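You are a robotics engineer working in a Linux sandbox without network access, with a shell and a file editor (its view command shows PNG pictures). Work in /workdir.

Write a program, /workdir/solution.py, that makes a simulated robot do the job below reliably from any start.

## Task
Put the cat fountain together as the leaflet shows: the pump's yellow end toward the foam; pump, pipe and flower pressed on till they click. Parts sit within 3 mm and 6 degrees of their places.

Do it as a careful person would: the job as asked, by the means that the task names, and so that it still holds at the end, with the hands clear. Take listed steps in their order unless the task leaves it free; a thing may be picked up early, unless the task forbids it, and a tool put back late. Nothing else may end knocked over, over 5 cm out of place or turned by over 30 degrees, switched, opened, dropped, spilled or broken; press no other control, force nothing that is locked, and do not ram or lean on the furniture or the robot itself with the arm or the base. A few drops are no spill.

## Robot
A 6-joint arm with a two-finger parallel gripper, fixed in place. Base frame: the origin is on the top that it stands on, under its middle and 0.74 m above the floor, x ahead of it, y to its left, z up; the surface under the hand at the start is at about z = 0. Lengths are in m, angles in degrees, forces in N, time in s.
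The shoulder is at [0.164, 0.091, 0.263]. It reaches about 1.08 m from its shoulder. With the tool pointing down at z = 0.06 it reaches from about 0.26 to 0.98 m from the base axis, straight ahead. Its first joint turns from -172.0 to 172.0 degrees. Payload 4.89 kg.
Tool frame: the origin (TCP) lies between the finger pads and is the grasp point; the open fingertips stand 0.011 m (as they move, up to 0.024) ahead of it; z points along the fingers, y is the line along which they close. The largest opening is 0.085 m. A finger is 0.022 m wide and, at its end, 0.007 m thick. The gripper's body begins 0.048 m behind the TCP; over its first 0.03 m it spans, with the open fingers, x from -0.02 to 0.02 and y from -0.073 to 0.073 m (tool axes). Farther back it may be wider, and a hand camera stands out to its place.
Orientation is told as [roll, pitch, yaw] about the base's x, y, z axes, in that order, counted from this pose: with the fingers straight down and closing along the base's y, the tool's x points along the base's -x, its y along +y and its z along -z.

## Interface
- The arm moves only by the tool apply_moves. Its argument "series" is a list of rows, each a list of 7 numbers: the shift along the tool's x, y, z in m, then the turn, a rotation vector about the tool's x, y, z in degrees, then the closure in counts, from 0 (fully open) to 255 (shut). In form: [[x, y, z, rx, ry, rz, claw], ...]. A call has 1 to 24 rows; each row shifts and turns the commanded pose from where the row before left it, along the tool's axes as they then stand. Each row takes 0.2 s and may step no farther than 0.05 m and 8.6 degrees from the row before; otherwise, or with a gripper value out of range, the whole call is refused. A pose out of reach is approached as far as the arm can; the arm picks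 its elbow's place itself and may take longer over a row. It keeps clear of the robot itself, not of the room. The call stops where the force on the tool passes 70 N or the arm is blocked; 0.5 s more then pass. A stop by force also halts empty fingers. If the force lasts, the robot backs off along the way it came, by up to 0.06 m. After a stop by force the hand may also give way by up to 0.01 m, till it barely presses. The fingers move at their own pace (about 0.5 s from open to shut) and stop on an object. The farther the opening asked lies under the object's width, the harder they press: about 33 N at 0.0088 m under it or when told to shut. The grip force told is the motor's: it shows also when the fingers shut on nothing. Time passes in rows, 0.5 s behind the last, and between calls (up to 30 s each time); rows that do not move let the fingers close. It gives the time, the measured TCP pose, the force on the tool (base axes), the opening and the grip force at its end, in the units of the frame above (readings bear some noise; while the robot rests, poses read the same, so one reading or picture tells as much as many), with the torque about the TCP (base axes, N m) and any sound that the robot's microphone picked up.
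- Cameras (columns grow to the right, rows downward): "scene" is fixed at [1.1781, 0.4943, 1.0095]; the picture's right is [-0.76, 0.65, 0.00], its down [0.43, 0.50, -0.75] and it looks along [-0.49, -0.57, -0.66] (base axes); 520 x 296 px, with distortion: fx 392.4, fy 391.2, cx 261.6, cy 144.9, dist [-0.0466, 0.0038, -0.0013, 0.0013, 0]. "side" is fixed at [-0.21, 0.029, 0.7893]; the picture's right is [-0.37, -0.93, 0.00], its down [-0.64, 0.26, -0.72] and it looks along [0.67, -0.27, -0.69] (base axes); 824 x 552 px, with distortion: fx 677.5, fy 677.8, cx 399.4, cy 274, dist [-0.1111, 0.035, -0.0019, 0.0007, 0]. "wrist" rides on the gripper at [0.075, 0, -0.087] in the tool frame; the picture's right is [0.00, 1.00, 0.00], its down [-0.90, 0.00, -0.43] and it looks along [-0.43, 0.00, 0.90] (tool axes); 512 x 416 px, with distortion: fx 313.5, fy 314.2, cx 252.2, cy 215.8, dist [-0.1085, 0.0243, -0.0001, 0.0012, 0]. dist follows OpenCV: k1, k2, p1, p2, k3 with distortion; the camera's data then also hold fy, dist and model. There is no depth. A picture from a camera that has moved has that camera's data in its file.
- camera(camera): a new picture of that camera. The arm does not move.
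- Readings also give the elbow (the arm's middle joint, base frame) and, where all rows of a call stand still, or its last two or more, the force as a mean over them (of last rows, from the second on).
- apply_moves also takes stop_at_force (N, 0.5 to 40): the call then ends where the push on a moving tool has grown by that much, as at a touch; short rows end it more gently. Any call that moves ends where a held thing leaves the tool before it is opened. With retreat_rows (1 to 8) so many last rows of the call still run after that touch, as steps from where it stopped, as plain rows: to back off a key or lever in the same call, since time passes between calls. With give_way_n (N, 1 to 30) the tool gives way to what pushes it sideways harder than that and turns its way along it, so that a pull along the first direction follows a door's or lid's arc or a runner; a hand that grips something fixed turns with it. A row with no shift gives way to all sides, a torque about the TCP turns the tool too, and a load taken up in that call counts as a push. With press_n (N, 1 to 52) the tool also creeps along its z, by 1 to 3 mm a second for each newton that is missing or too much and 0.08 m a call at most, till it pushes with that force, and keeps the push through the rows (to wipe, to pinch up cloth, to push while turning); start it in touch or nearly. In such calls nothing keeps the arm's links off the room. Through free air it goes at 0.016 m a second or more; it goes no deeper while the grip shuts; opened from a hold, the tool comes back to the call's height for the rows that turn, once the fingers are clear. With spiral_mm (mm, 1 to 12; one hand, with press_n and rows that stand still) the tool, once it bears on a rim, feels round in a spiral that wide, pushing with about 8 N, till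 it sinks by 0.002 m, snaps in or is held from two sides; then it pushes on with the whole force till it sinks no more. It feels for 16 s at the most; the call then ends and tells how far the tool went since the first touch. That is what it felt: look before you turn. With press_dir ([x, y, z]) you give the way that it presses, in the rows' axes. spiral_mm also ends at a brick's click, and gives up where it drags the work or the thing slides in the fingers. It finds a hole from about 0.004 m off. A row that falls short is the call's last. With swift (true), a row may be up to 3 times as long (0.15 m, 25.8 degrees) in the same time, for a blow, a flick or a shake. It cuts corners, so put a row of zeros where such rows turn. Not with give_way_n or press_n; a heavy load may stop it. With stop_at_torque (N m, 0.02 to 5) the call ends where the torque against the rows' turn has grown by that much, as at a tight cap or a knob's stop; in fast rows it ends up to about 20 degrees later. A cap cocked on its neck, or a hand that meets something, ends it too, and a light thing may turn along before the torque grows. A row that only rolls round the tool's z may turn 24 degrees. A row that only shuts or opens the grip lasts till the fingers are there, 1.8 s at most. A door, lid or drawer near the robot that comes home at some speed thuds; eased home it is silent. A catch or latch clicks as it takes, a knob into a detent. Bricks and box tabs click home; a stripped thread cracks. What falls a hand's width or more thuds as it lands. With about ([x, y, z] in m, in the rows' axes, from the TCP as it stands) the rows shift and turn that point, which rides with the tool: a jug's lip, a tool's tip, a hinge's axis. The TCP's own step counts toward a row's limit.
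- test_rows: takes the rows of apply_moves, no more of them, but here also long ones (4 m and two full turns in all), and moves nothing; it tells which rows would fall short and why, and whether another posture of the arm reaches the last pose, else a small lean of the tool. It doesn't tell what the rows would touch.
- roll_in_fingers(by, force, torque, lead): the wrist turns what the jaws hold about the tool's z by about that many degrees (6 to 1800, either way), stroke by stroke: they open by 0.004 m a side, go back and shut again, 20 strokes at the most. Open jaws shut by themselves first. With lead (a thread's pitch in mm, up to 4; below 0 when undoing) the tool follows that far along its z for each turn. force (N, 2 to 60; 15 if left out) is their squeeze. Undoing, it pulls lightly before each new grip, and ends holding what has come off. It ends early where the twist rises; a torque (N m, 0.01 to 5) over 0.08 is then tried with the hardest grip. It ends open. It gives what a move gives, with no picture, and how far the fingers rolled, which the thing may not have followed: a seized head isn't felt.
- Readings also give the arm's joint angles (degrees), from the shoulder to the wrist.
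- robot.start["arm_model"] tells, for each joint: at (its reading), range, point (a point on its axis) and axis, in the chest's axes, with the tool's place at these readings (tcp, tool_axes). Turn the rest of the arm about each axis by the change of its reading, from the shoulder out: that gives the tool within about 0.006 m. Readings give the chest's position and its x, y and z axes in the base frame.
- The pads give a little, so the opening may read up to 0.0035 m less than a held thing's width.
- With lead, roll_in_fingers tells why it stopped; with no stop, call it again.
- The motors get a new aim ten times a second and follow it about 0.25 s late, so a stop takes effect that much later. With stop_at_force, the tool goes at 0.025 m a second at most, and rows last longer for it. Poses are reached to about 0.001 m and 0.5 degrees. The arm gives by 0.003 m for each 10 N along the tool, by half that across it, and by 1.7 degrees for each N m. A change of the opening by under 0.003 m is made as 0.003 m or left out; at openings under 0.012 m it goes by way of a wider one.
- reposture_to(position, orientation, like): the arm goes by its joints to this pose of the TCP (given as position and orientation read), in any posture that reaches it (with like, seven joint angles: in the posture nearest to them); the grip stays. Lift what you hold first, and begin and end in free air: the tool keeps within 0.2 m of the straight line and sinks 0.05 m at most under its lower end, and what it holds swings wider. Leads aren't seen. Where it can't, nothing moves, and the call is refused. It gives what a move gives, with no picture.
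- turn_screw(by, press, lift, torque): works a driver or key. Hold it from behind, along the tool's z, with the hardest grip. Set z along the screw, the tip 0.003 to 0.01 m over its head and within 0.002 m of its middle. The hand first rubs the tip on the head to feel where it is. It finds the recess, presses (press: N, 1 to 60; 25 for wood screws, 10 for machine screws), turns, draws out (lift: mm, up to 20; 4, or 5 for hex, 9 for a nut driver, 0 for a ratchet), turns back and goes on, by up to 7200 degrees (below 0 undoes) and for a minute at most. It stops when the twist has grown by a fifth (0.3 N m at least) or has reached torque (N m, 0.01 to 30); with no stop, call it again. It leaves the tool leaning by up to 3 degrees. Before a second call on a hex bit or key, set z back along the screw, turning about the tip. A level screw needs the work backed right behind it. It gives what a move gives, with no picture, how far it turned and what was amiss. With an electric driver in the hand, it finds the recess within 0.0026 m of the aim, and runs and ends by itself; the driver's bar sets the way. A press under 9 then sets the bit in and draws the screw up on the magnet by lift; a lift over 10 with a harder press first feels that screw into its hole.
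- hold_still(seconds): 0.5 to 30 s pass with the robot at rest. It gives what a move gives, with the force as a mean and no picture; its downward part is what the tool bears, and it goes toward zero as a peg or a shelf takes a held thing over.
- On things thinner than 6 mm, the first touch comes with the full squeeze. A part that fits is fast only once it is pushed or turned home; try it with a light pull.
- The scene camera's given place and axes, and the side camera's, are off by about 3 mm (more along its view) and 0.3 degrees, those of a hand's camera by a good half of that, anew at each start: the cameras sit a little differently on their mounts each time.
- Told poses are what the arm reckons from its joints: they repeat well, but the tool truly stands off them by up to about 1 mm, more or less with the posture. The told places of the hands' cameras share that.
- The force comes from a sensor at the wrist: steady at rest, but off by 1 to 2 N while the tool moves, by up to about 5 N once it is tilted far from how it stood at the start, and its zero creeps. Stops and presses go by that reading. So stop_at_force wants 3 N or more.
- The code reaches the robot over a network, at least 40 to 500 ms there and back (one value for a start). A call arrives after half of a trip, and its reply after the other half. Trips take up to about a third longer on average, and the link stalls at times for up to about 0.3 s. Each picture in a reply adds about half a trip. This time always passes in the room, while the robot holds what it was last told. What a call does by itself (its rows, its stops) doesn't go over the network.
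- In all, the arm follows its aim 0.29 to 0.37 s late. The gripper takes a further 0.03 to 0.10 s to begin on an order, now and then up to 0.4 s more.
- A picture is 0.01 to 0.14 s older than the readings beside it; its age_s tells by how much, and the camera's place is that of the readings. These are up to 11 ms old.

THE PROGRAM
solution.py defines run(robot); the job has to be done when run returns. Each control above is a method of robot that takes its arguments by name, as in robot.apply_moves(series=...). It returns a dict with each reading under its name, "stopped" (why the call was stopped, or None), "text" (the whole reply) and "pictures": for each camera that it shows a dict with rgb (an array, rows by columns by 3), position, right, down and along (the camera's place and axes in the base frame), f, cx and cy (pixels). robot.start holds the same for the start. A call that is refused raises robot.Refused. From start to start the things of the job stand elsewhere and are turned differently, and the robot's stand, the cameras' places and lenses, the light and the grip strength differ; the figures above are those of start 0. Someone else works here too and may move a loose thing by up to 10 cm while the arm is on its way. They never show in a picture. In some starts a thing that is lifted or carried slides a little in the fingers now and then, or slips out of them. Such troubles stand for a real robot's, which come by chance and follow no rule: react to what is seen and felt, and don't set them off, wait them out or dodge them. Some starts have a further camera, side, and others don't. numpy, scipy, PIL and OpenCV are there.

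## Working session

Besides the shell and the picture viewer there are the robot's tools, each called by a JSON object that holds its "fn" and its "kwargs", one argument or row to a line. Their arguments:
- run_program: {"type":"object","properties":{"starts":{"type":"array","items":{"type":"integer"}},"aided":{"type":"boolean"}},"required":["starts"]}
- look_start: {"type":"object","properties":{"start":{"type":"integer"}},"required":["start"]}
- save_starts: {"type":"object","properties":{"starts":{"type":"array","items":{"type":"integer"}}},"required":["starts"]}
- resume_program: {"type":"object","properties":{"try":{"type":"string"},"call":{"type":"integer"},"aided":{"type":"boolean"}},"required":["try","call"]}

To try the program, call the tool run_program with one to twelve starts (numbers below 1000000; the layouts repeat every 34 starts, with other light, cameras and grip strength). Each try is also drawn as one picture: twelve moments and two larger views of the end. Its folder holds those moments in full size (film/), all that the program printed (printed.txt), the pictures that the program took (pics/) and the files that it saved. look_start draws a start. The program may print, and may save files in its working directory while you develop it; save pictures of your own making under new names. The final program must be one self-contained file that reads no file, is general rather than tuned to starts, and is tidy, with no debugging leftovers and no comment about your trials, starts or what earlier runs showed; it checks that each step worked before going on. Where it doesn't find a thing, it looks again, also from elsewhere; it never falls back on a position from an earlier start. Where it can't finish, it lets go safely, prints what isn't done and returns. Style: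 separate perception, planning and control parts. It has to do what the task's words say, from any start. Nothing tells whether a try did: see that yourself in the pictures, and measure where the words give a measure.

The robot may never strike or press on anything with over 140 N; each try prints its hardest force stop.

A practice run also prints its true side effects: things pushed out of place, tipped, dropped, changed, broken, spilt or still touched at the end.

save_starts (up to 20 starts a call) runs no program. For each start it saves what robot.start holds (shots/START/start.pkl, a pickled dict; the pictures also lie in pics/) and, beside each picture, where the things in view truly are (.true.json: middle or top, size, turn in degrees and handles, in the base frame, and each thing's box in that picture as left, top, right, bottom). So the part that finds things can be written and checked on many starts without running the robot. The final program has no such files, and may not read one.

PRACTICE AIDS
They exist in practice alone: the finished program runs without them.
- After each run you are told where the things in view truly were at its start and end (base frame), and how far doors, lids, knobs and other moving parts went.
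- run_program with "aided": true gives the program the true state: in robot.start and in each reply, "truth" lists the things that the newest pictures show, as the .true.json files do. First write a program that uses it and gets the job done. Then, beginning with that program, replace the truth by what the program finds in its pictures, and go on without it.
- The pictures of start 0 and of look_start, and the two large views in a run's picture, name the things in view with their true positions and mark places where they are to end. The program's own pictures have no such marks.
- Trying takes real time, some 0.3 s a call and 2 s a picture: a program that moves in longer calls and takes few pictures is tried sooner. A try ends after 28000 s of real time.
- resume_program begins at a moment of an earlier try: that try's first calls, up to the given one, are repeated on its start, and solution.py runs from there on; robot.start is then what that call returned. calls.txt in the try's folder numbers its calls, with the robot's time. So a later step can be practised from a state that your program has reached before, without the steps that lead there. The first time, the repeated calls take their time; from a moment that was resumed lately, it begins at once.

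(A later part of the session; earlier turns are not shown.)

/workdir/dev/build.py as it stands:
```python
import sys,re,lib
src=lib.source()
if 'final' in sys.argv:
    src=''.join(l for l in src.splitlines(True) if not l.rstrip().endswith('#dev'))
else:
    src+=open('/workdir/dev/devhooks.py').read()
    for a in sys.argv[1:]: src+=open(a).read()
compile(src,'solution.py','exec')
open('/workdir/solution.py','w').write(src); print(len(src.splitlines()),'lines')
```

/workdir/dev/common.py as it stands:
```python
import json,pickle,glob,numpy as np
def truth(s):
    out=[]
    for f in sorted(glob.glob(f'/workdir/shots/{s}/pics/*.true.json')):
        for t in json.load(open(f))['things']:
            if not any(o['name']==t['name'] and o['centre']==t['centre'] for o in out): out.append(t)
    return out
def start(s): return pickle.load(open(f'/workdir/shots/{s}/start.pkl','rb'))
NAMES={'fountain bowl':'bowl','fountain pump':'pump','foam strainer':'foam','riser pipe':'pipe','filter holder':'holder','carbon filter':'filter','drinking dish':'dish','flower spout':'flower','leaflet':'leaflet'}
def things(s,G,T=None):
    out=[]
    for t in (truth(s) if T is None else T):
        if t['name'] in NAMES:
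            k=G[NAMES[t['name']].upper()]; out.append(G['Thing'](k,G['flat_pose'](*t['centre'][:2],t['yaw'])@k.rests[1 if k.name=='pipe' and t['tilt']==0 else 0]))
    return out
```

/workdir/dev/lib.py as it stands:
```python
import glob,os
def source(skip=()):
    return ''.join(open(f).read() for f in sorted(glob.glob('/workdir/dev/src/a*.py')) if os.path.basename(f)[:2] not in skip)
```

View /workdir/dev/a.png

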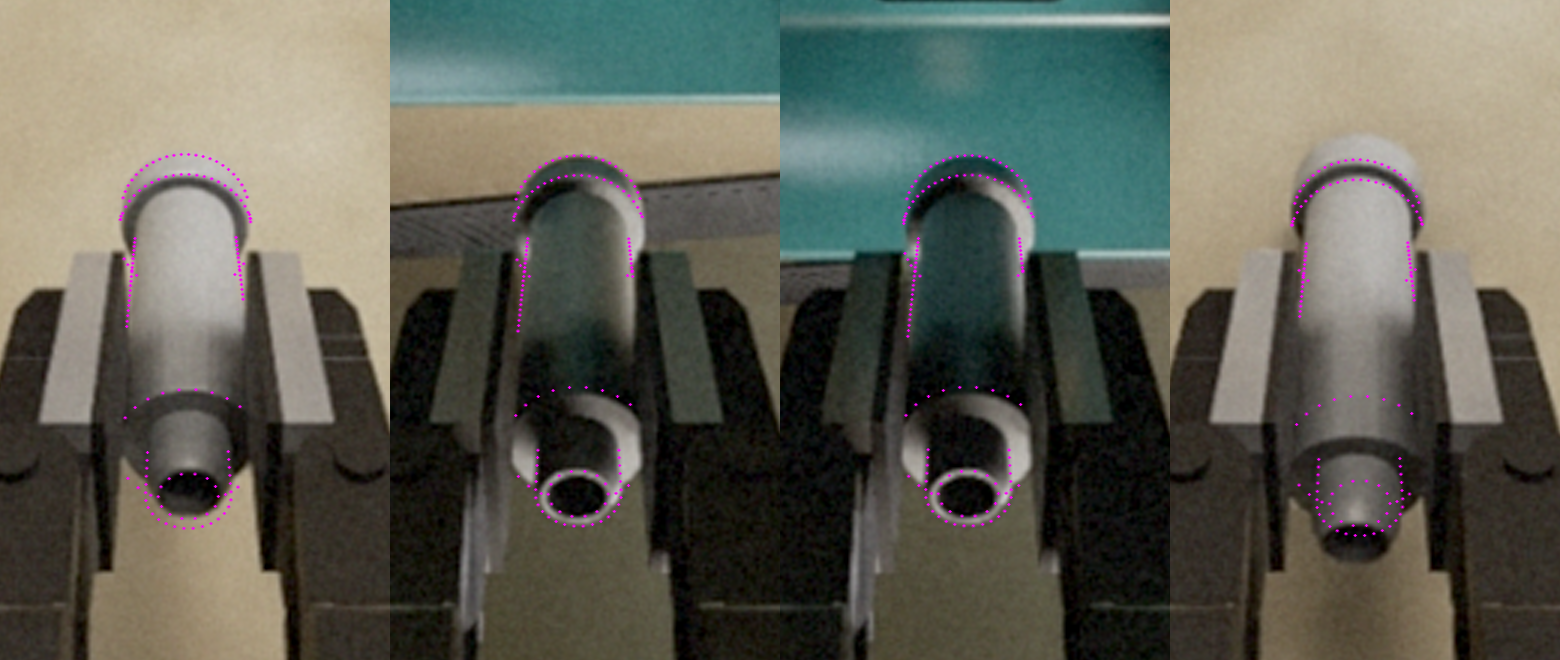

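```bash
cd /workdir/dev && python3 build.py && wc -l src/* ../solution.py && cat mkexp.py && cat t_plan.py | head -80
```

```text
2183 lines
   144 src/a0a_head.py
    38 src/a0b_hand.py
   121 src/a1_shapes.py
   255 src/a2_parts.py
   185 src/a3_fit.py
   136 src/a4a_find.py
   266 src/a4b_eye.py
   168 src/a5_plan.py
   242 src/a6_tasks.py
    83 src/a7_arm.py
   162 src/a8_scout.py
   336 src/a9_job.py
  2183 ../solution.py
  4319 total
"""mkexp.py run:view body.py -> solution.py that restores the job's state and runs experiment(job)"""
import sys,glob,pickle,base64,subprocess
run,n=sys.argv[1].split(':')
d=pickle.load(open(glob.glob(f'/workdir/runs/{run.replace("_","_start")}/v{int(n):03d}.pkl')[0],'rb'))
for k in ('png','picture','truth'): d.pop(k)
open('exp_tail.py','w').write(f'''
import base64
STATE=pickle.loads(base64.b64decode({base64.b64encode(pickle.dumps(d))!r}))
def _run(robot):
    K={{k.name:k for k in (BOWL,PUMP,FOAM,PIPE,HOLDER,FILTER,DISH,FLOWER,LEAFLET)}}; d=STATE
    job=Job(robot); r=job.room=job.scout.room=Room(Thing(BOWL,d['bowl']),Thing(LEAFLET,d['leaflet']))
    r.loose=[Thing(K[k],p) for k,p in d['loose']]; r.seated={{n:Thing(K[k],p,True) for n,k,p in d['seated']}}
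    r.held=d['held'] and Thing(K[d['held'][0]],d['held'][1]); r.hold=d['hold'] and Hold(*d['hold'])
    job.scout.mount_error=d['mount']; job.origin=r.bowl.pose
    if r.held: job.grasp=r.hold.tool; job.arm.set_opening(0.62*r.hold.width if r.held.kind.soft else 0.0,False)
    else: job.arm.set_opening(job.arm.opening,False)
    experiment(job)
'''+open(sys.argv[2]).read())
subprocess.run(['python3','build.py','exp_tail.py'])
import lib,sys; A=sys.argv; exec(lib.source()); log=lambda *a:None
from common import *
import time,pickle
L=pickle.load(open('leaflets.pkl','rb')); mode=A[1]; rng=np.random.default_rng(int(A[2]))
for s in (map(int,A[3:]) if len(A)>3 else range(34)):
    rng=np.random.default_rng([int(A[2]),s])
    T=[t for t in things(s,globals()) if t.kind is not LEAFLET]; bowl=[t for t in T if t.kind is BOWL][0]
    room=Room(bowl,Thing(LEAFLET,L[s])); room.loose=[t for t in T if t is not bowl]; out=[]; t0=time.time()
    d=start(s); T0=pose(Rotation.from_euler('xyz',d['orientation'],degrees=True).as_matrix(),d['position'])@POINTING_DOWN
    for st in STEPS:
        th=[t for t in room.loose if t.kind is st.kind][0]; o=st.kind.name+':'
        if mode=='tumble' and th.kind.tumbles:
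            i=rng.integers(len(th.kind.tumbles)); th.pose=flat_pose(*th.pose[:2,3],rng.uniform(0,360))@th.kind.tumbles[i]; o+=f't{i} '
        if mode=='move':
            room.loose.remove(th)
            for _ in range(100):
                a=rng.uniform(0,6.28); p=shift(*(rng.uniform(.04,.1)*np.array([np.cos(a),np.sin(a)]),)[0]); c=shift(*th.pose[:2,3])
                w=p@c@turn(Z,rng.uniform(-25,25))@inverse(c)@th.pose; pts=moved(w,outline_points(th.kind))*(1,1,0)+.003*Z
                if Bodies(STAND+room.obstacles()).gap(np.c_[pts,np.zeros(len(pts))])>.012 and (inverse(room.leaflet.pose)@w)[1,3]>-.62: th.pose=w; break
            room.loose.append(th)
        if mode!='tumble' or th.kind.tumbles:
          for _ in range(4):
            tr,final=plan_transfer(room,th,st,[])
            if tr is None:
                src=Site(th.kind,th.pose,room.obstacles(th)); pts=moved(th.pose,outline_points(th.kind)); pts=np.c_[pts,np.zeros(len(pts))]
                near=sorted((round(Bodies(x.solids()).gap(pts)*1e3),x.kind.name) for x in room.loose+[bowl,room.leaflet] if x is not th)[:2]
                o+=f'NONE[takers {sum(bool(src.grip(h)) for h in th.kind.holds)} at {th.pose[:2,3].round(2)} stand {Bodies(STAND).gap(pts)*1e3:.0f} {near}]'; break
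            a,b=th.pose@tr.hold.tool,tr.target@tr.hold.tool
            r0=free_space(room,tr.opening).route(T0,a@shift(z=-BACK_OFF))
            room.loose.remove(th); room.held,room.hold=th,tr.hold; sp=free_space(room,0); up=plan_lift(sp,a,None)[-1]
            r=sp.route(up,(plan_peek(sp,th.kind,raised(tr.target,hover_height(th.kind,tr.target)),tr.hold) if final else lifted(b)))
            room.held=None; room.loose.append(th)
            if tr.cost>(0.8 if th.kind is not PIPE else 3.6) or not final or r is None or r0 is None: o+=f"{tr.cost:.1f}({tilt(a):.0f}/{tilt(b):.0f})"+('' if r else 'NOROUTE')+('' if r0 else 'NOROUTE0')
            if final: break
            o+='>>'; th.pose=tr.target
        if o[-1]!=':': out.append(o)
        room.loose.remove(th); room.seated[st.name]=Thing(st.kind,bowl.pose@st.seat)
    print(s,' '.join(out),round(time.time()-t0),flush=True)
```

```bash
cd /workdir/dev && (timeout 560 python3 t_plan.py plain 1 > plain.txt 2>&1 &) ; cat src/a0a_head.py src/a0b_hand.py src/a1_shapes.py
```

```text
"""Puts the cat fountain together in the order of its leaflet.

Pump, foam, riser pipe, filter holder, two carbon filters, dish and flower go into
the bowl one after the other. Each part is found by fitting its edge model to the
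hand camera's pictures, is measured again in the fingers, is fed in under force
control, and is checked in its place before the next one is fetched.

Sections: geometry, part models, perception, planning, control.
Lengths are in metres, angles in degrees, and poses are 4 x 4 matrices.
"""
import copy
import itertools
import re
from collections import namedtuple
from dataclasses import dataclass, field, replace
from functools import cached_property

import cv2
import numpy as np
from scipy import ndimage, spatial
from scipy.sparse import csgraph
from scipy.spatial.transform import Rotation

# ======================================================================================
# Geometry
# ======================================================================================

X, Y, Z = np.eye(3)


def pose(rotation=None, position=(0.0, 0.0, 0.0)):
    matrix = np.eye(4)
    if rotation is not None:
        matrix[:3, :3] = rotation
    matrix[:3, 3] = position
    return matrix


def shift(x=0.0, y=0.0, z=0.0):
    return pose(position=(x, y, z))


def turn(axis, degrees):
    return pose(cv2.Rodrigues(np.radians(degrees) * np.asarray(axis, float))[0])


def nudge(step):
    """Pose from a shift (three lengths) and a rotation vector (three angles)."""
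    return pose(cv2.Rodrigues(np.radians(np.asarray(step[3:6], float)))[0], step[:3])


def flat_pose(x, y, yaw, z=0.0):
    return shift(x, y, z) @ turn(Z, yaw)


def inverse(matrix):
    return pose(matrix[:3, :3].T, -matrix[:3, :3].T @ matrix[:3, 3])


def moved(matrix, points):
    return np.asarray(points, float) @ matrix[:3, :3].T + matrix[:3, 3]


def unit(vectors):
    return vectors / np.maximum(np.linalg.norm(vectors, axis=-1, keepdims=True), 1e-12)


def wrap(angle, period=360.0):
    return (angle + period / 2) % period - period / 2


def heading(vector):
    return np.degrees(np.arctan2(vector[1], vector[0]))


def angle_between(a, b):
    return np.degrees(np.arccos(np.clip(unit(a) @ unit(b), -1.0, 1.0)))


def levelled(matrix):
    """The nearest pose that stands flat on the table."""
    return flat_pose(*matrix[:2, 3], heading(matrix[:2, 0]))


def rotation_vector(matrix):
    return np.degrees(Rotation.from_matrix(matrix[:3, :3]).as_rotvec())


def distance(a, b):
    return float(np.linalg.norm(a[:3, 3] - b[:3, 3]))


def raised(matrix, height):
    return shift(z=height) @ matrix


def between(a, b, share):
    step = inverse(a) @ b
    return a @ nudge(share * np.r_[step[:3, 3], rotation_vector(step)])


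def turn_between(a, b):
    return float(np.linalg.norm(rotation_vector(inverse(a) @ b)))


class Solid:
    """A convex body: the points p with normals @ p <= offsets."""

    def __init__(self, normals, offsets):
        self.normals, self.offsets = normals, offsets

    @classmethod
    def box(cls, low, high):
        return cls(np.vstack([np.eye(3), -np.eye(3)]), np.r_[np.maximum(low, high), -np.minimum(low, high)])

    @classmethod
    def drum(cls, radius, bottom, top, sides=16):
        angles = np.arange(sides) * 2 * np.pi / sides
        normals = np.vstack([np.c_[np.cos(angles), np.sin(angles), 0 * angles], Z, -Z])
        return cls(normals, np.r_[np.full(sides, radius), top, -bottom])

    @classmethod
    def hull(cls, corners, faces):
        """The body round some corners, with these face normals and bevels that keep gaps near its edges true."""
        normals = unit(np.array([normal for normal in itertools.product((-1, 0, 1), repeat=3) if any(normal)] + faces))
        return cls(normals, (np.array(corners) @ normals.T).max(axis=0))

    def at(self, matrix, grown=0.0):
        normals = self.normals @ matrix[:3, :3].T
        return Solid(normals, self.offsets + normals @ matrix[:3, 3] + grown)

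    def gaps(self, points):
        """How far each point lies outside (never more than its true distance)."""
        return (points @ self.normals.T - self.offsets).max(axis=-1)

    def hides(self, points):
        """Whether the body lies between the origin and each point."""
        rate = points @ self.normals.T
        share = self.offsets / np.where(np.abs(rate) < 1e-12, 1e-12, rate)
        enters = np.where(rate < 0, share, 0.0).max(axis=1)
        leaves = np.where(rate >= 0, share, 1.0).min(axis=1)
        return np.maximum(enters, 0.0) < np.minimum(leaves, 1.0)


# ======================================================================================
# Hand model
# ======================================================================================

WIDEST = 0.0853
PAD = 0.011
POINTING_DOWN = pose(np.diag([-1.0, 1.0, -1.0]))
CAMERA_MOUNT = shift(0.075, 0.0, -0.0878) @ turn(Y, -25.5) @ turn(Z, 90)


def tip_reach(opening):
    """How far the fingertips stand ahead of the tool's origin; they swing on an arc."""
    return np.sqrt(0.0571 ** 2 - (0.0376 - (0.085 - opening) / 2) ** 2) - 0.032


def hand_balls(opening):
    """The hand as rows of x, y, z and radius in the tool's frame."""
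    inner, tip = opening / 2, tip_reach(opening)
    outline = np.array([(0.02, 0.007, -0.06), (PAD, inner, tip - 0.0375), (PAD, inner, tip), (PAD, inner + 0.007, tip),
                        (0.0135, inner + 0.013, tip - 0.02), (0.0135, inner + 0.018, tip - 0.0375),
                        (0.0195, inner + 0.032, tip - 0.051), (0.02, 0.07, -0.075)])
    rail = np.vstack([np.linspace(a, b, 2 + int(np.linalg.norm(b - a) / 0.008)) for a, b in zip(outline, outline[1:])])
    fingers = np.vstack([rail * (x, y, 1) for x in (-1, 0, 1) for y in (-1, 1)])
    palm = [(0, 0, -0.068, 0.02), (0, 0, -0.1, 0.041), (0, 0, -0.13, 0.041), (0, 0, -0.16, 0.041)]
    camera = [(0.079, 0, -0.097, 0.03), (0.05, 0, -0.125, 0.025)]
    return np.vstack([np.c_[fingers, np.zeros(len(fingers))], palm, camera])


def hand_solids(opening):
    """What the hand hides from its own camera, in the tool's frame."""
    inner, tip = opening / 2, tip_reach(opening)
    solids = [Solid.box((-0.04, -0.04, -0.2), (0.021, 0.04, -0.047))]
    for side in (-1, 1):
        solids.append(Solid.box((-0.0125, side * (inner - 0.0003), tip - 0.04), (0.0125, side * (inner + 0.014), tip + 0.001)))
        solids.append(Solid.box((-0.02, side * (inner - 0.002), -0.08), (0.02, side * (inner + 0.033), tip - 0.036)))
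    return solids


# ======================================================================================
# Part models
# ======================================================================================

SIDES = np.array([X, -X, Y, -Y, Z, -Z])
DARKER, EITHER, LIGHTER = -1.0, 0.0, 1.0
TEAL, BLUE, YELLOW, GREEN, DARK, PALE, GREY, DIM, BARE = range(9)


def rounded_rectangle(x0, x1, y0, y1, radius=0.0):
    """Corner points, anticlockwise."""
    corners = ((x1, y1, -1, -1), (x0, y1, 1, -1), (x0, y0, 1, 1), (x1, y0, -1, 1))
    points = []
    for quarter, (x, y, sx, sy) in enumerate(corners):
        for angle in np.radians(90 * quarter + np.linspace(0, 90, 4 if radius else 1)):
            points.append((x + radius * (sx + np.cos(angle)), y + radius * (sy + np.sin(angle))))
    return np.array(points)


def circle(radius, count=28):
    angles = np.arange(count) * 2 * np.pi / count
    return np.reshape(radius, (-1, 1)) / np.cos(np.pi / count) * np.c_[np.cos(angles), np.sin(angles)]


class Shape:
    """The edges and colours that a thing shows in a picture, and the solids that it fills.

    An edge sample is directed and has the thing on its left. It shows while its left
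    face is turned to the camera and its right face away (a zero normal sets no
    condition). A rounded edge shows one radius farther to the right.
    """

    def __init__(self, spacing=0.002, turned=False):
        self.spacing = spacing
        self.turned = turned  # it looks alike from all sides, and has soft edges
        self.samples = np.zeros((0, 15))
        self.solids = []
        self.spots = []

    def edge(self, start, end, left=(0, 0, 0), right=(0, 0, 0), radius=0.0, tone=EITHER, weight=1.0):
        if not weight:
            return
        start, end = np.asarray(start, float), np.asarray(end, float)
        length = np.linalg.norm(end - start)
        count = max(1, round(length / self.spacing))
        points = start + np.outer((np.arange(count) + 0.5) / count, end - start)
        weight *= min(1.0, length / self.spacing)
        common = np.r_[unit(end - start), left, right, radius, tone, weight]
        self.samples = np.vstack([self.samples, np.c_[points, np.tile(common, (count, 1))]])

    def mark(self, outline, z, facing=1, **look):
        """An outline on a face that looks up, or with a facing of -1 down."""
        for a, b in zip(outline, np.roll(outline, -facing, axis=0)):
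            self.edge((*a, z), (*b, z), left=facing * Z, **look)

    def prism(self, outline, bottom, top, foot=0.5, **look):
        """The silhouette of an upright prism; foot weighs its lower edge, often in shadow."""
        sides = unit(np.roll(outline, -1, axis=0) - outline)
        normals = np.c_[sides[:, 1], -sides[:, 0], np.zeros(len(sides))]
        low = dict(look, weight=foot * look.get("weight", 1.0))
        for a, b, normal, before in zip(outline, np.roll(outline, -1, axis=0), normals,
                                        np.roll(normals, 1, axis=0)):
            self.edge((*a, top), (*b, top), Z, normal, **look)
            self.edge((*b, top), (*a, top), normal, Z, **look)
            self.edge((*a, bottom), (*b, bottom), normal, -Z, **low)
            self.edge((*b, bottom), (*a, bottom), -Z, normal, **low)
            if top - bottom > 0.004:
                self.edge((*a, bottom), (*a, top), before, normal, **look)
                self.edge((*a, top), (*a, bottom), normal, before, **look)

    def block(self, low, high, radius, **look):
        """A box with rounded edges."""
        (x0, y0, z0), (x1, y1, z1) = np.add(low, radius), np.subtract(high, radius)
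        self.prism(rounded_rectangle(x0, x1, y0, y1), z0, z1, radius=radius, **look)
        self.solids.append(Solid.box(low, high))

    def cylinder(self, radius, bottom, top, ends=(1.0, 1.0), crease=0.0, **look):
        """A cylinder about z; ends weighs its lower and upper rims, and crease their near halves."""
        self.edge((0, 0, bottom), (0, 0, top), radius=radius, **look)
        self.edge((0, 0, top), (0, 0, bottom), radius=radius, **look)
        rim = circle(radius)
        for a, b in zip(rim, np.roll(rim, -1, axis=0)):
            normal = unit(np.r_[a + b, 0.0])
            for z, end, weight in ((bottom, -Z, ends[0]), (top, Z, ends[1])):
                rim_look = dict(look, weight=weight * look.get("weight", 1.0))
                first, second = ((*a, z), (*b, z)) if end[2] > 0 else ((*b, z), (*a, z))
                self.edge(first, second, end, normal, **rim_look)
                self.edge(second, first, normal, end, **rim_look)
                self.edge(first, second, end, -normal, weight=weight * crease)
        self.solids.append(Solid.drum(radius, bottom, top))

    def slots(self, middle, half_length, half_width, count, z):
        """Two rows of dark slots, a centimetre apart, on both sides of the middle."""
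        for x, y in itertools.product((-middle, middle), (np.arange(count) - count // 2) * 0.01):
            self.mark(rounded_rectangle(x - half_length, x + half_length, y - half_width, y + half_width),
                      z, tone=DARKER, weight=0.6)

    def paint(self, colour, *grids, up=SIDES):
        """A patch that has to show this colour while one of these sides is up, as grids of xs, ys and zs."""
        self.spots.append((colour, np.array([point for grid in grids for point in itertools.product(*grid)]), up))

    def patches(self, where):
        top = SIDES[np.argmax(SIDES @ where[2, :3])]
        return [(colour, points) for colour, points, sides in self.spots if np.max(np.dot(sides, top)) > 0.5]

    def visible(self, place, blockers=()):
        """The samples that show with the shape at this place in the camera's frame."""
        samples = self.samples
        towards = unit(inverse(place)[:3, 3] - samples[:, :3])
        left, right = samples[:, 6:9], samples[:, 9:12]
        shows = (((left * towards).sum(axis=1) > 0) | ~left.any(axis=1)) & ((right * towards).sum(axis=1) <= 0)
        outward = np.cross(samples[:, 3:6], towards)
        shows &= np.linalg.norm(outward, axis=1) > 0.2
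        points = samples[:, :3] + samples[:, 12:13] * unit(outward)
        seen = moved(place, points)
        shows &= seen[:, 2] > 0.02
        for solid in [own.at(place, -0.0015) for own in self.solids] + list(blockers):
            shows[shows] = ~solid.hides(seen[shows])
        return np.flatnonzero(shows), points[shows]
```

```bash
cd /workdir/dev && cat src/a2_parts.py
```

```text
# A way to hold a part: the tool's pose in the part's frame, the part's width there,
# and how much less it is liked than the best way.
Hold = namedtuple("Hold", "tool width cost")
SLANTS = (-55, -45, -35, -15, 0, 15, 35, 45, 55)


def pinches(x, y, lowest, width, yaws, cost=0.0, rest=np.eye(4), leans=range(-45, 46, 5)):
    """Holds on a part in a rest pose, with the pads no lower than the given height.

    The jaws close along y turned by each yaw, and the hand leans about that line.
    """
    holds = []
    for yaw, lean in itertools.product(yaws, leans):
        height = lowest + PAD * (abs(np.cos(np.radians(lean))) + abs(np.sin(np.radians(lean))))
        tool = flat_pose(x, y, yaw, height) @ turn(Y, lean) @ POINTING_DOWN @ shift(z=PAD - tip_reach(width))
        holds.append(Hold(inverse(rest) @ tool, width, cost))
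    return holds


def all_round(holds, period):
    """These holds and their twins on a part that is the same after a turn about z."""
    return [hold._replace(tool=turn(Z, yaw) @ hold.tool) for hold in holds for yaw in np.arange(0, 360, period)]


@dataclass(eq=False)
class Kind:
    """A kind of part. Its frame lies in the middle of its underside."""
    name: str
    shape: Shape
    period: float                                # the turn about z after which it is the same
    holds: list = field(default_factory=list)
    rests: list = field(default_factory=lambda: [np.eye(4)])
    tumbles: list = field(default_factory=list)  # further rest poses, which it may take if it falls
    entry: float = 0.0                           # height over its seat at which it can first touch
    pushes: tuple = (4.0, 9.0)                   # the forces with which it is fed in
    fair_cost: float = 1.3                       # a dearer hold is worth a stopover
    knob: float = 0.0                            # height at which a part that clicks is pressed on
    soft: bool = False
    plain: float = 0.35                          # the score from which it counts as seen

    def rest_like(self, where):
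        """The rest pose that is most like this pose."""
        rests = [twin for rest in self.rests + self.tumbles for twin in variants(self, rest)]
        return min(rests, key=lambda rest: round(angle_between(rest[2, :3], where[2, :3])))

    @cached_property
    def radius(self):
        return np.linalg.norm(self.shape.samples[:, :2], axis=1).max()

    @cached_property
    def anywhere(self):
        """The kind as it looks off the table: a shiny one loses the colours that it has there."""
        shape = copy.copy(self.shape)
        shape.spots = [] if shape.turned else shape.spots
        return replace(self, shape=shape)

    @property
    def large(self):
        """Whether it is large enough for a slight tilt to show in a picture."""
        return self.radius > 0.04


def variants(kind, where):
    """All poses in which a kind fills the same space as in this one."""
    return [where @ turn(Z, yaw) for yaw in np.arange(0, 360, kind.period)]


def nearest_variant(kind, where, near):
    return min(variants(kind, where), key=lambda variant: turn_between(variant, near))


def outline_points(kind):
    """Points all over a part, to keep it clear of the room."""
    points = kind.shape.samples[:, :3]
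    return points[np.unique(np.rint(points / 0.012), axis=0, return_index=True)[1]]


def make_bowl():
    shape = Shape(0.003)
    shape.prism(rounded_rectangle(-0.0982, 0.0982, -0.0731, 0.0731, 0.0085), 0.004, 0.068, foot=0.3, radius=0.002)
    shape.prism(rounded_rectangle(-0.0985, 0.0985, -0.0725, 0.0725, 0.0085)[::-1], 0.067, 0.068,
                foot=0.0, radius=0.002, weight=0.3)
    shape.spacing = 0.002
    shape.prism(rounded_rectangle(-0.0273, 0.052, -0.0215, 0.0215), 0.006, 0.0139)
    shape.mark(rounded_rectangle(-0.0247, 0.0247, -0.0187, 0.0187), 0.0139)
    shape.mark(rounded_rectangle(0.0297, 0.0491, -0.0187, 0.0187), 0.0139)
    shape.solids.append(Solid.box((-0.1, -0.075, 0.0), (0.1, 0.075, 0.006)))
    for side in (-1, 1):
        shape.solids.append(Solid.box((-0.1, side * 0.071, 0.0), (0.1, side * 0.075, 0.07)))
        shape.solids.append(Solid.box((side * 0.096, -0.075, 0.0), (side * 0.1, 0.075, 0.07)))
        shape.solids.append(Solid.box((-0.0273, side * 0.019, 0.0), (0.052, side * 0.0215, 0.014)))
    shape.paint(TEAL, ((-0.07, -0.04, 0.07), (-0.04, 0.04), [0.006]), ((-0.07, 0.0, 0.07), (-0.073, 0.073), [0.068]))
    return Kind("bowl", shape, 360)


def make_pump():
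    shape = Shape(0.0015)
    shape.block((-0.024, -0.018, 0.0), (0.0145, 0.018, 0.032), 0.0023, tone=DARKER)
    shape.block((0.0145, -0.018, 0.0), (0.024, 0.018, 0.032), 0.002)
    shape.cylinder(0.0055, 0.032, 0.04, ends=(0, 1), weight=0.4)
    shape.paint(DARK, ((-0.018, -0.006, 0.008), (-0.012, 0.012), [0.032]), up=[Z])
    shape.paint(YELLOW, ([0.0195], (-0.011, 0.0, 0.011), [0.032]), up=[Z])
    for sign, colour in ((-1, DARK), (1, YELLOW)):
        shape.paint(DARK, ((-0.018, -0.006, 0.008), [sign * 0.018], (0.006, 0.026)), up=[sign * Y])
        shape.paint(YELLOW, ([0.0195], [sign * 0.018], (0.007, 0.016, 0.025)), up=[sign * Y])
        shape.paint(colour, ([sign * 0.024], (-0.011, 0.011), (0.007, 0.025)), up=[sign * X])
    holds = pinches(0, 0, 0.013, 0.036, (0, 180)) + pinches(0, 0, 0.013, 0.048, (90, 270), cost=0.3)
    tumbles = [shift(z=height) @ turn(axis, angle) @ shift(z=-0.016)
               for axis, height in ((X, 0.018), (Y, 0.024)) for angle in (-90, 90)]
    holds += [hold for rest, width, yaw in zip(tumbles, (0.048, 0.048, 0.036, 0.036), (90, 90, 0, 0))
              for hold in pinches(0, 0, 0.008, width, (yaw, yaw + 180), 2.0, rest, SLANTS)]
    return Kind("pump", shape, 360, holds, tumbles=tumbles, entry=0.008, knob=0.04, plain=0.27)


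def foam_shape(thickness=0.018, width=0.036):
    shape = Shape(0.0015)
    shape.block((-thickness / 2, -width / 2, 0.0), (thickness / 2, width / 2, 0.028), 0.0018)
    shape.paint(BLUE, ((-0.004, 0.004), (-0.011, 0.0, 0.011), (0.009, 0.019)))
    return shape


def make_foam():
    holds = pinches(0, 0, 0.013, 0.036, (0, 180)) + pinches(0, 0, 0.013, 0.018, (90, 270), cost=0.3)
    tumbles = [shift(z=height) @ turn(axis, angle) @ shift(z=-0.014)
               for axis, height in ((Y, 0.009), (X, 0.018)) for angle in (-90, 90)]
    holds += [hold for rest, width, yaw in zip(tumbles, (0.036, 0.036, 0.018, 0.018), (0, 0, 90, 90))
              for hold in pinches(*moved(rest, 0.02 * Z)[:2], 0.003, width, (yaw, yaw + 180), 2.0, rest, SLANTS)]
    return Kind("foam", foam_shape(), 180, holds, tumbles=tumbles, entry=0.008, pushes=(3.5,), soft=True)


def make_pipe():
    shape = Shape(0.0015, turned=True)
    shape.cylinder(0.012, 0.0, 0.009, crease=0.6)
    shape.cylinder(0.009, 0.009, 0.066, ends=(0, 1), crease=0.6)
    shape.cylinder(0.005, 0.066, 0.0745, ends=(0, 1))
    shape.mark(circle(0.0035, 14), 0.0745, tone=DARKER)
    for colour, up in ((GREY, SIDES[:4]), (DIM, SIDES[4:])):  # upright steel mirrors the table
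        shape.paint(colour, ([-0.005], (-0.003, 0.003), (0.005, 0.02, 0.035, 0.05, 0.06)), up=up)
    for side in (-1, 1):
        shape.paint(BARE, ([0.0], [side * 0.019], (0.005, 0.025, 0.045, 0.065)), ([0.0], [0.0], [0.037 + side * 0.055]))
    lying = shift(z=0.0106) @ turn(Y, 92.6) @ shift(z=-0.0375)
    across = pinches(0.012, 0, 0.0025, 0.018, (0, 180), rest=lying, leans=range(-60, 61, 5))
    rolled = pinches(0.012, 0, 0.006, 0.018, (0, 180), rest=lying)
    holds = (across + pinches(0, 0, 0.04, 0.018, range(0, 360, 30), leans=range(-45, 46, 15))
             + [Hold(turn(Z, roll) @ hold.tool, hold.width, 1.0) for hold in rolled for roll in (-14, -7, 7, 14)])
    return Kind("pipe", shape, 15, holds, [lying, np.eye(4)], entry=0.008, fair_cost=3.6, knob=0.0745, plain=0.22)


def make_holder():
    shape = Shape(0.003)
    shape.prism(rounded_rectangle(-0.094, 0.094, -0.069, 0.069, 0.006), 0.0, 0.004, tone=LIGHTER)
    shape.solids.append(Solid.box((-0.094, -0.069, 0.0), (0.094, 0.069, 0.004)))
    shape.slots(0.055, 0.014, 0.0014, 9, 0.004)
    for middle, wall in itertools.product((-0.055, 0.055), (0.0, 0.0023)):
        x, y = 0.0221 + wall, 0.0512 + wall
        shape.mark(rounded_rectangle(middle - x, middle + x, -y, y), 0.0085, weight=0.3)
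    shape.mark(circle(0.0099), 0.03, tone=DARKER)
    shape.cylinder(0.0158, 0.004, 0.03, ends=(0, 1), weight=0.3)
    shape.paint(PALE, ((-0.085, -0.025, 0.025, 0.085), (-0.06, 0.06), [0.004]))
    holds = pinches(0, 0, 0.0125, 0.032, (90, 270)) + pinches(0, 0, 0.0125, 0.032, range(0, 360, 15), cost=1.0)
    return Kind("holder", shape, 180, holds, entry=0.064, pushes=(4.0,), plain=0.45)


def make_filter():
    shape = Shape(0.003)
    shape.prism(rounded_rectangle(-0.02, 0.02, -0.049, 0.049, 0.003), 0.001, 0.015, radius=0.001)
    shape.solids.append(Solid.box((-0.021, -0.05, 0.0), (0.021, 0.05, 0.016)))
    shape.mark(rounded_rectangle(-0.017, 0.017, -0.046, 0.046), 0.016, tone=DARKER)
    shape.mark(rounded_rectangle(-0.0207, 0.0207, -0.0497, 0.0497, 0.0035), 0.0003, -1, tone=LIGHTER)
    shape.paint(DARK, ((-0.01, 0.01), (-0.036, 0.0, 0.036), [0.016]), up=[Z])
    shape.paint(GREEN, ((-0.019, 0.019), (-0.04, -0.015, 0.015, 0.04), [0.016]), up=[Z])
    shape.paint(GREEN, ((-0.014, 0.0, 0.014), (-0.042, -0.015, 0.015, 0.042), [0.0]), up=[-Z])
    for sign in (-1, 1):
        shape.paint(GREEN, ([sign * 0.021], (-0.042, -0.015, 0.015, 0.042), (0.005, 0.011)), up=[sign * X])
        shape.paint(GREEN, ((-0.014, 0.0, 0.014), [sign * 0.05], (0.005, 0.011)), up=[sign * Y])
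    holds = [hold for y in (-0.03, 0.0, 0.03) for hold in pinches(0, y, 0.0065, 0.042, (90, 270), 8 * abs(y))]
    flipped, on_end, on_side = (shift(z=height) @ turn(axis, angle) @ shift(z=-0.008)
                                for axis, angle, height in ((X, 180, 0.008), (X, 90, 0.05), (Y, 90, 0.021)))
    for y in (-0.033, 0.033):
        holds += pinches(0, y, 0.0035, 0.042, (90, 270), 2.0, flipped, SLANTS)
        holds += all_round(pinches(0, y, 0.012, 0.016, (90, 270), 2.0, on_side, SLANTS), 180)
    return Kind("filter", shape, 180, holds, tumbles=[flipped, on_end, on_side], entry=0.018)


def make_dish():
    shape = Shape(0.003)
    shape.prism(rounded_rectangle(-0.0986, 0.0986, -0.0736, 0.0736), 0.005, 0.0165, weight=0.5)
    shape.solids.append(Solid.box((-0.1, -0.075, 0.003), (0.1, 0.075, 0.0095)))
    shape.slots(0.069, 0.009, 0.0012, 7, 0.0095)
    shape.mark(circle(0.017), 0.034, tone=DARKER)
    shape.cylinder(0.022, 0.0095, 0.034, ends=(0, 1), weight=0.3)
    shape.paint(PALE, ((-0.08, -0.04, 0.04, 0.08), (-0.05, 0.05), [0.0095]))
    holds = pinches(0, 0, 0.014, 0.044, (90, 270)) + pinches(0, 0, 0.014, 0.044, range(0, 360, 15), cost=1.0)
    return Kind("dish", shape, 180, holds, entry=0.049)


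def make_flower():
    shape = Shape(0.0015)
    waves = 6 * np.arange(60) * 2 * np.pi / 60
    petals = circle(0.0234 - 0.0025 * np.cos(waves) + 0.0002 * np.cos(2 * waves), 60)
    shape.prism(petals, 0.0118, 0.0175, foot=1.0, radius=0.0018)
    shape.solids += [Solid.drum(0.0225, 0.01, 0.0193), Solid.drum(0.01, 0.0, 0.01)]
    shape.cylinder(0.0108, 0.021, 0.027, tone=DARKER)
    shape.paint(YELLOW, ((-0.004, 0.004), (-0.004, 0.004), [0.027]), up=[Z])
    shape.paint(PALE, ((-0.016, 0.016), (-0.009, 0.009), [0.0193]), ([0.0], (-0.019, 0.019), [0.0193]), up=[Z])
    shape.paint(PALE, ((-0.016, 0.016), (-0.009, 0.009), [0.01]), ([0.0], (-0.019, 0.019), [0.01]), up=[-Z])
    shape.paint(PALE, ((-0.016, 0.0, 0.016), (-0.016, 0.0, 0.016), [0.0147]), up=SIDES[:4])
    flipped, on_edge = shift(z=0.027) @ turn(X, 180), shift(z=0.025) @ turn(Y, 90) @ shift(z=-0.0147)
    leaning = shift(z=0.0059) @ turn(Y, 36)
    holds = (pinches(0, 0, 0.007, 0.054, range(0, 360, 30))
             + pinches(0, 0, 0.003, 0.054, range(0, 360, 60), 2.0, flipped, SLANTS))
    return Kind("flower", shape, 60, holds, tumbles=[flipped, on_edge, leaning], entry=0.009, knob=0.027, plain=0.3)


def make_leaflet():
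    """The leaflet leans on its own stand, just in front of a wall."""
    shape = Shape(0.008)
    corners = [(-0.21, -0.095, 0.0), (0.21, -0.095, 0.0), (0.21, 0.055, 0.265), (-0.21, 0.055, 0.265)]
    face = unit(np.array([0.0, -0.265, 0.15]))
    for a, b in zip(corners, np.roll(corners, -1, axis=0)):
        shape.edge(a, b, left=face, tone=LIGHTER)
    shape.solids.append(Solid.hull(corners + [(x, 0.1, z) for x, _, z in corners], [face]))
    return Kind("leaflet", shape, 360)


BOWL, PUMP, FOAM, PIPE = make_bowl(), make_pump(), make_foam(), make_pipe()
HOLDER, FILTER, DISH, FLOWER = make_holder(), make_filter(), make_dish(), make_flower()
LEAFLET = make_leaflet()

# The leaflet's steps: each part, its seat in the bowl's frame, and the earlier step that takes it.
Step = namedtuple("Step", "name kind seat base")
STEPS = (
    Step("pump", PUMP, shift(0.0, 0.0, 0.006), None),
    Step("foam", FOAM, shift(0.0394, 0.0, 0.006), None),
    Step("pipe", PIPE, shift(0.0, 0.0, 0.038), "pump"),
    Step("filter holder", HOLDER, shift(0.0, 0.0, 0.048), "pipe"),
    Step("first filter", FILTER, shift(0.055, 0.0, 0.052), "filter holder"),
    Step("second filter", FILTER, shift(-0.055, 0.0, 0.052), "filter holder"),
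    Step("dish", DISH, shift(0.0, 0.0, 0.064), None),
    Step("flower", FLOWER, shift(0.0, 0.0, 0.104), "pipe"),
)


@dataclass(eq=False)
class Thing:
    """A thing in the room, where it was last seen."""
    kind: Kind
    pose: np.ndarray
    clicked: bool = False
    perched: bool = False  # it lies on or against another thing

    def solids(self):
        return [solid.at(self.pose) for solid in self.kind.shape.solids]
```

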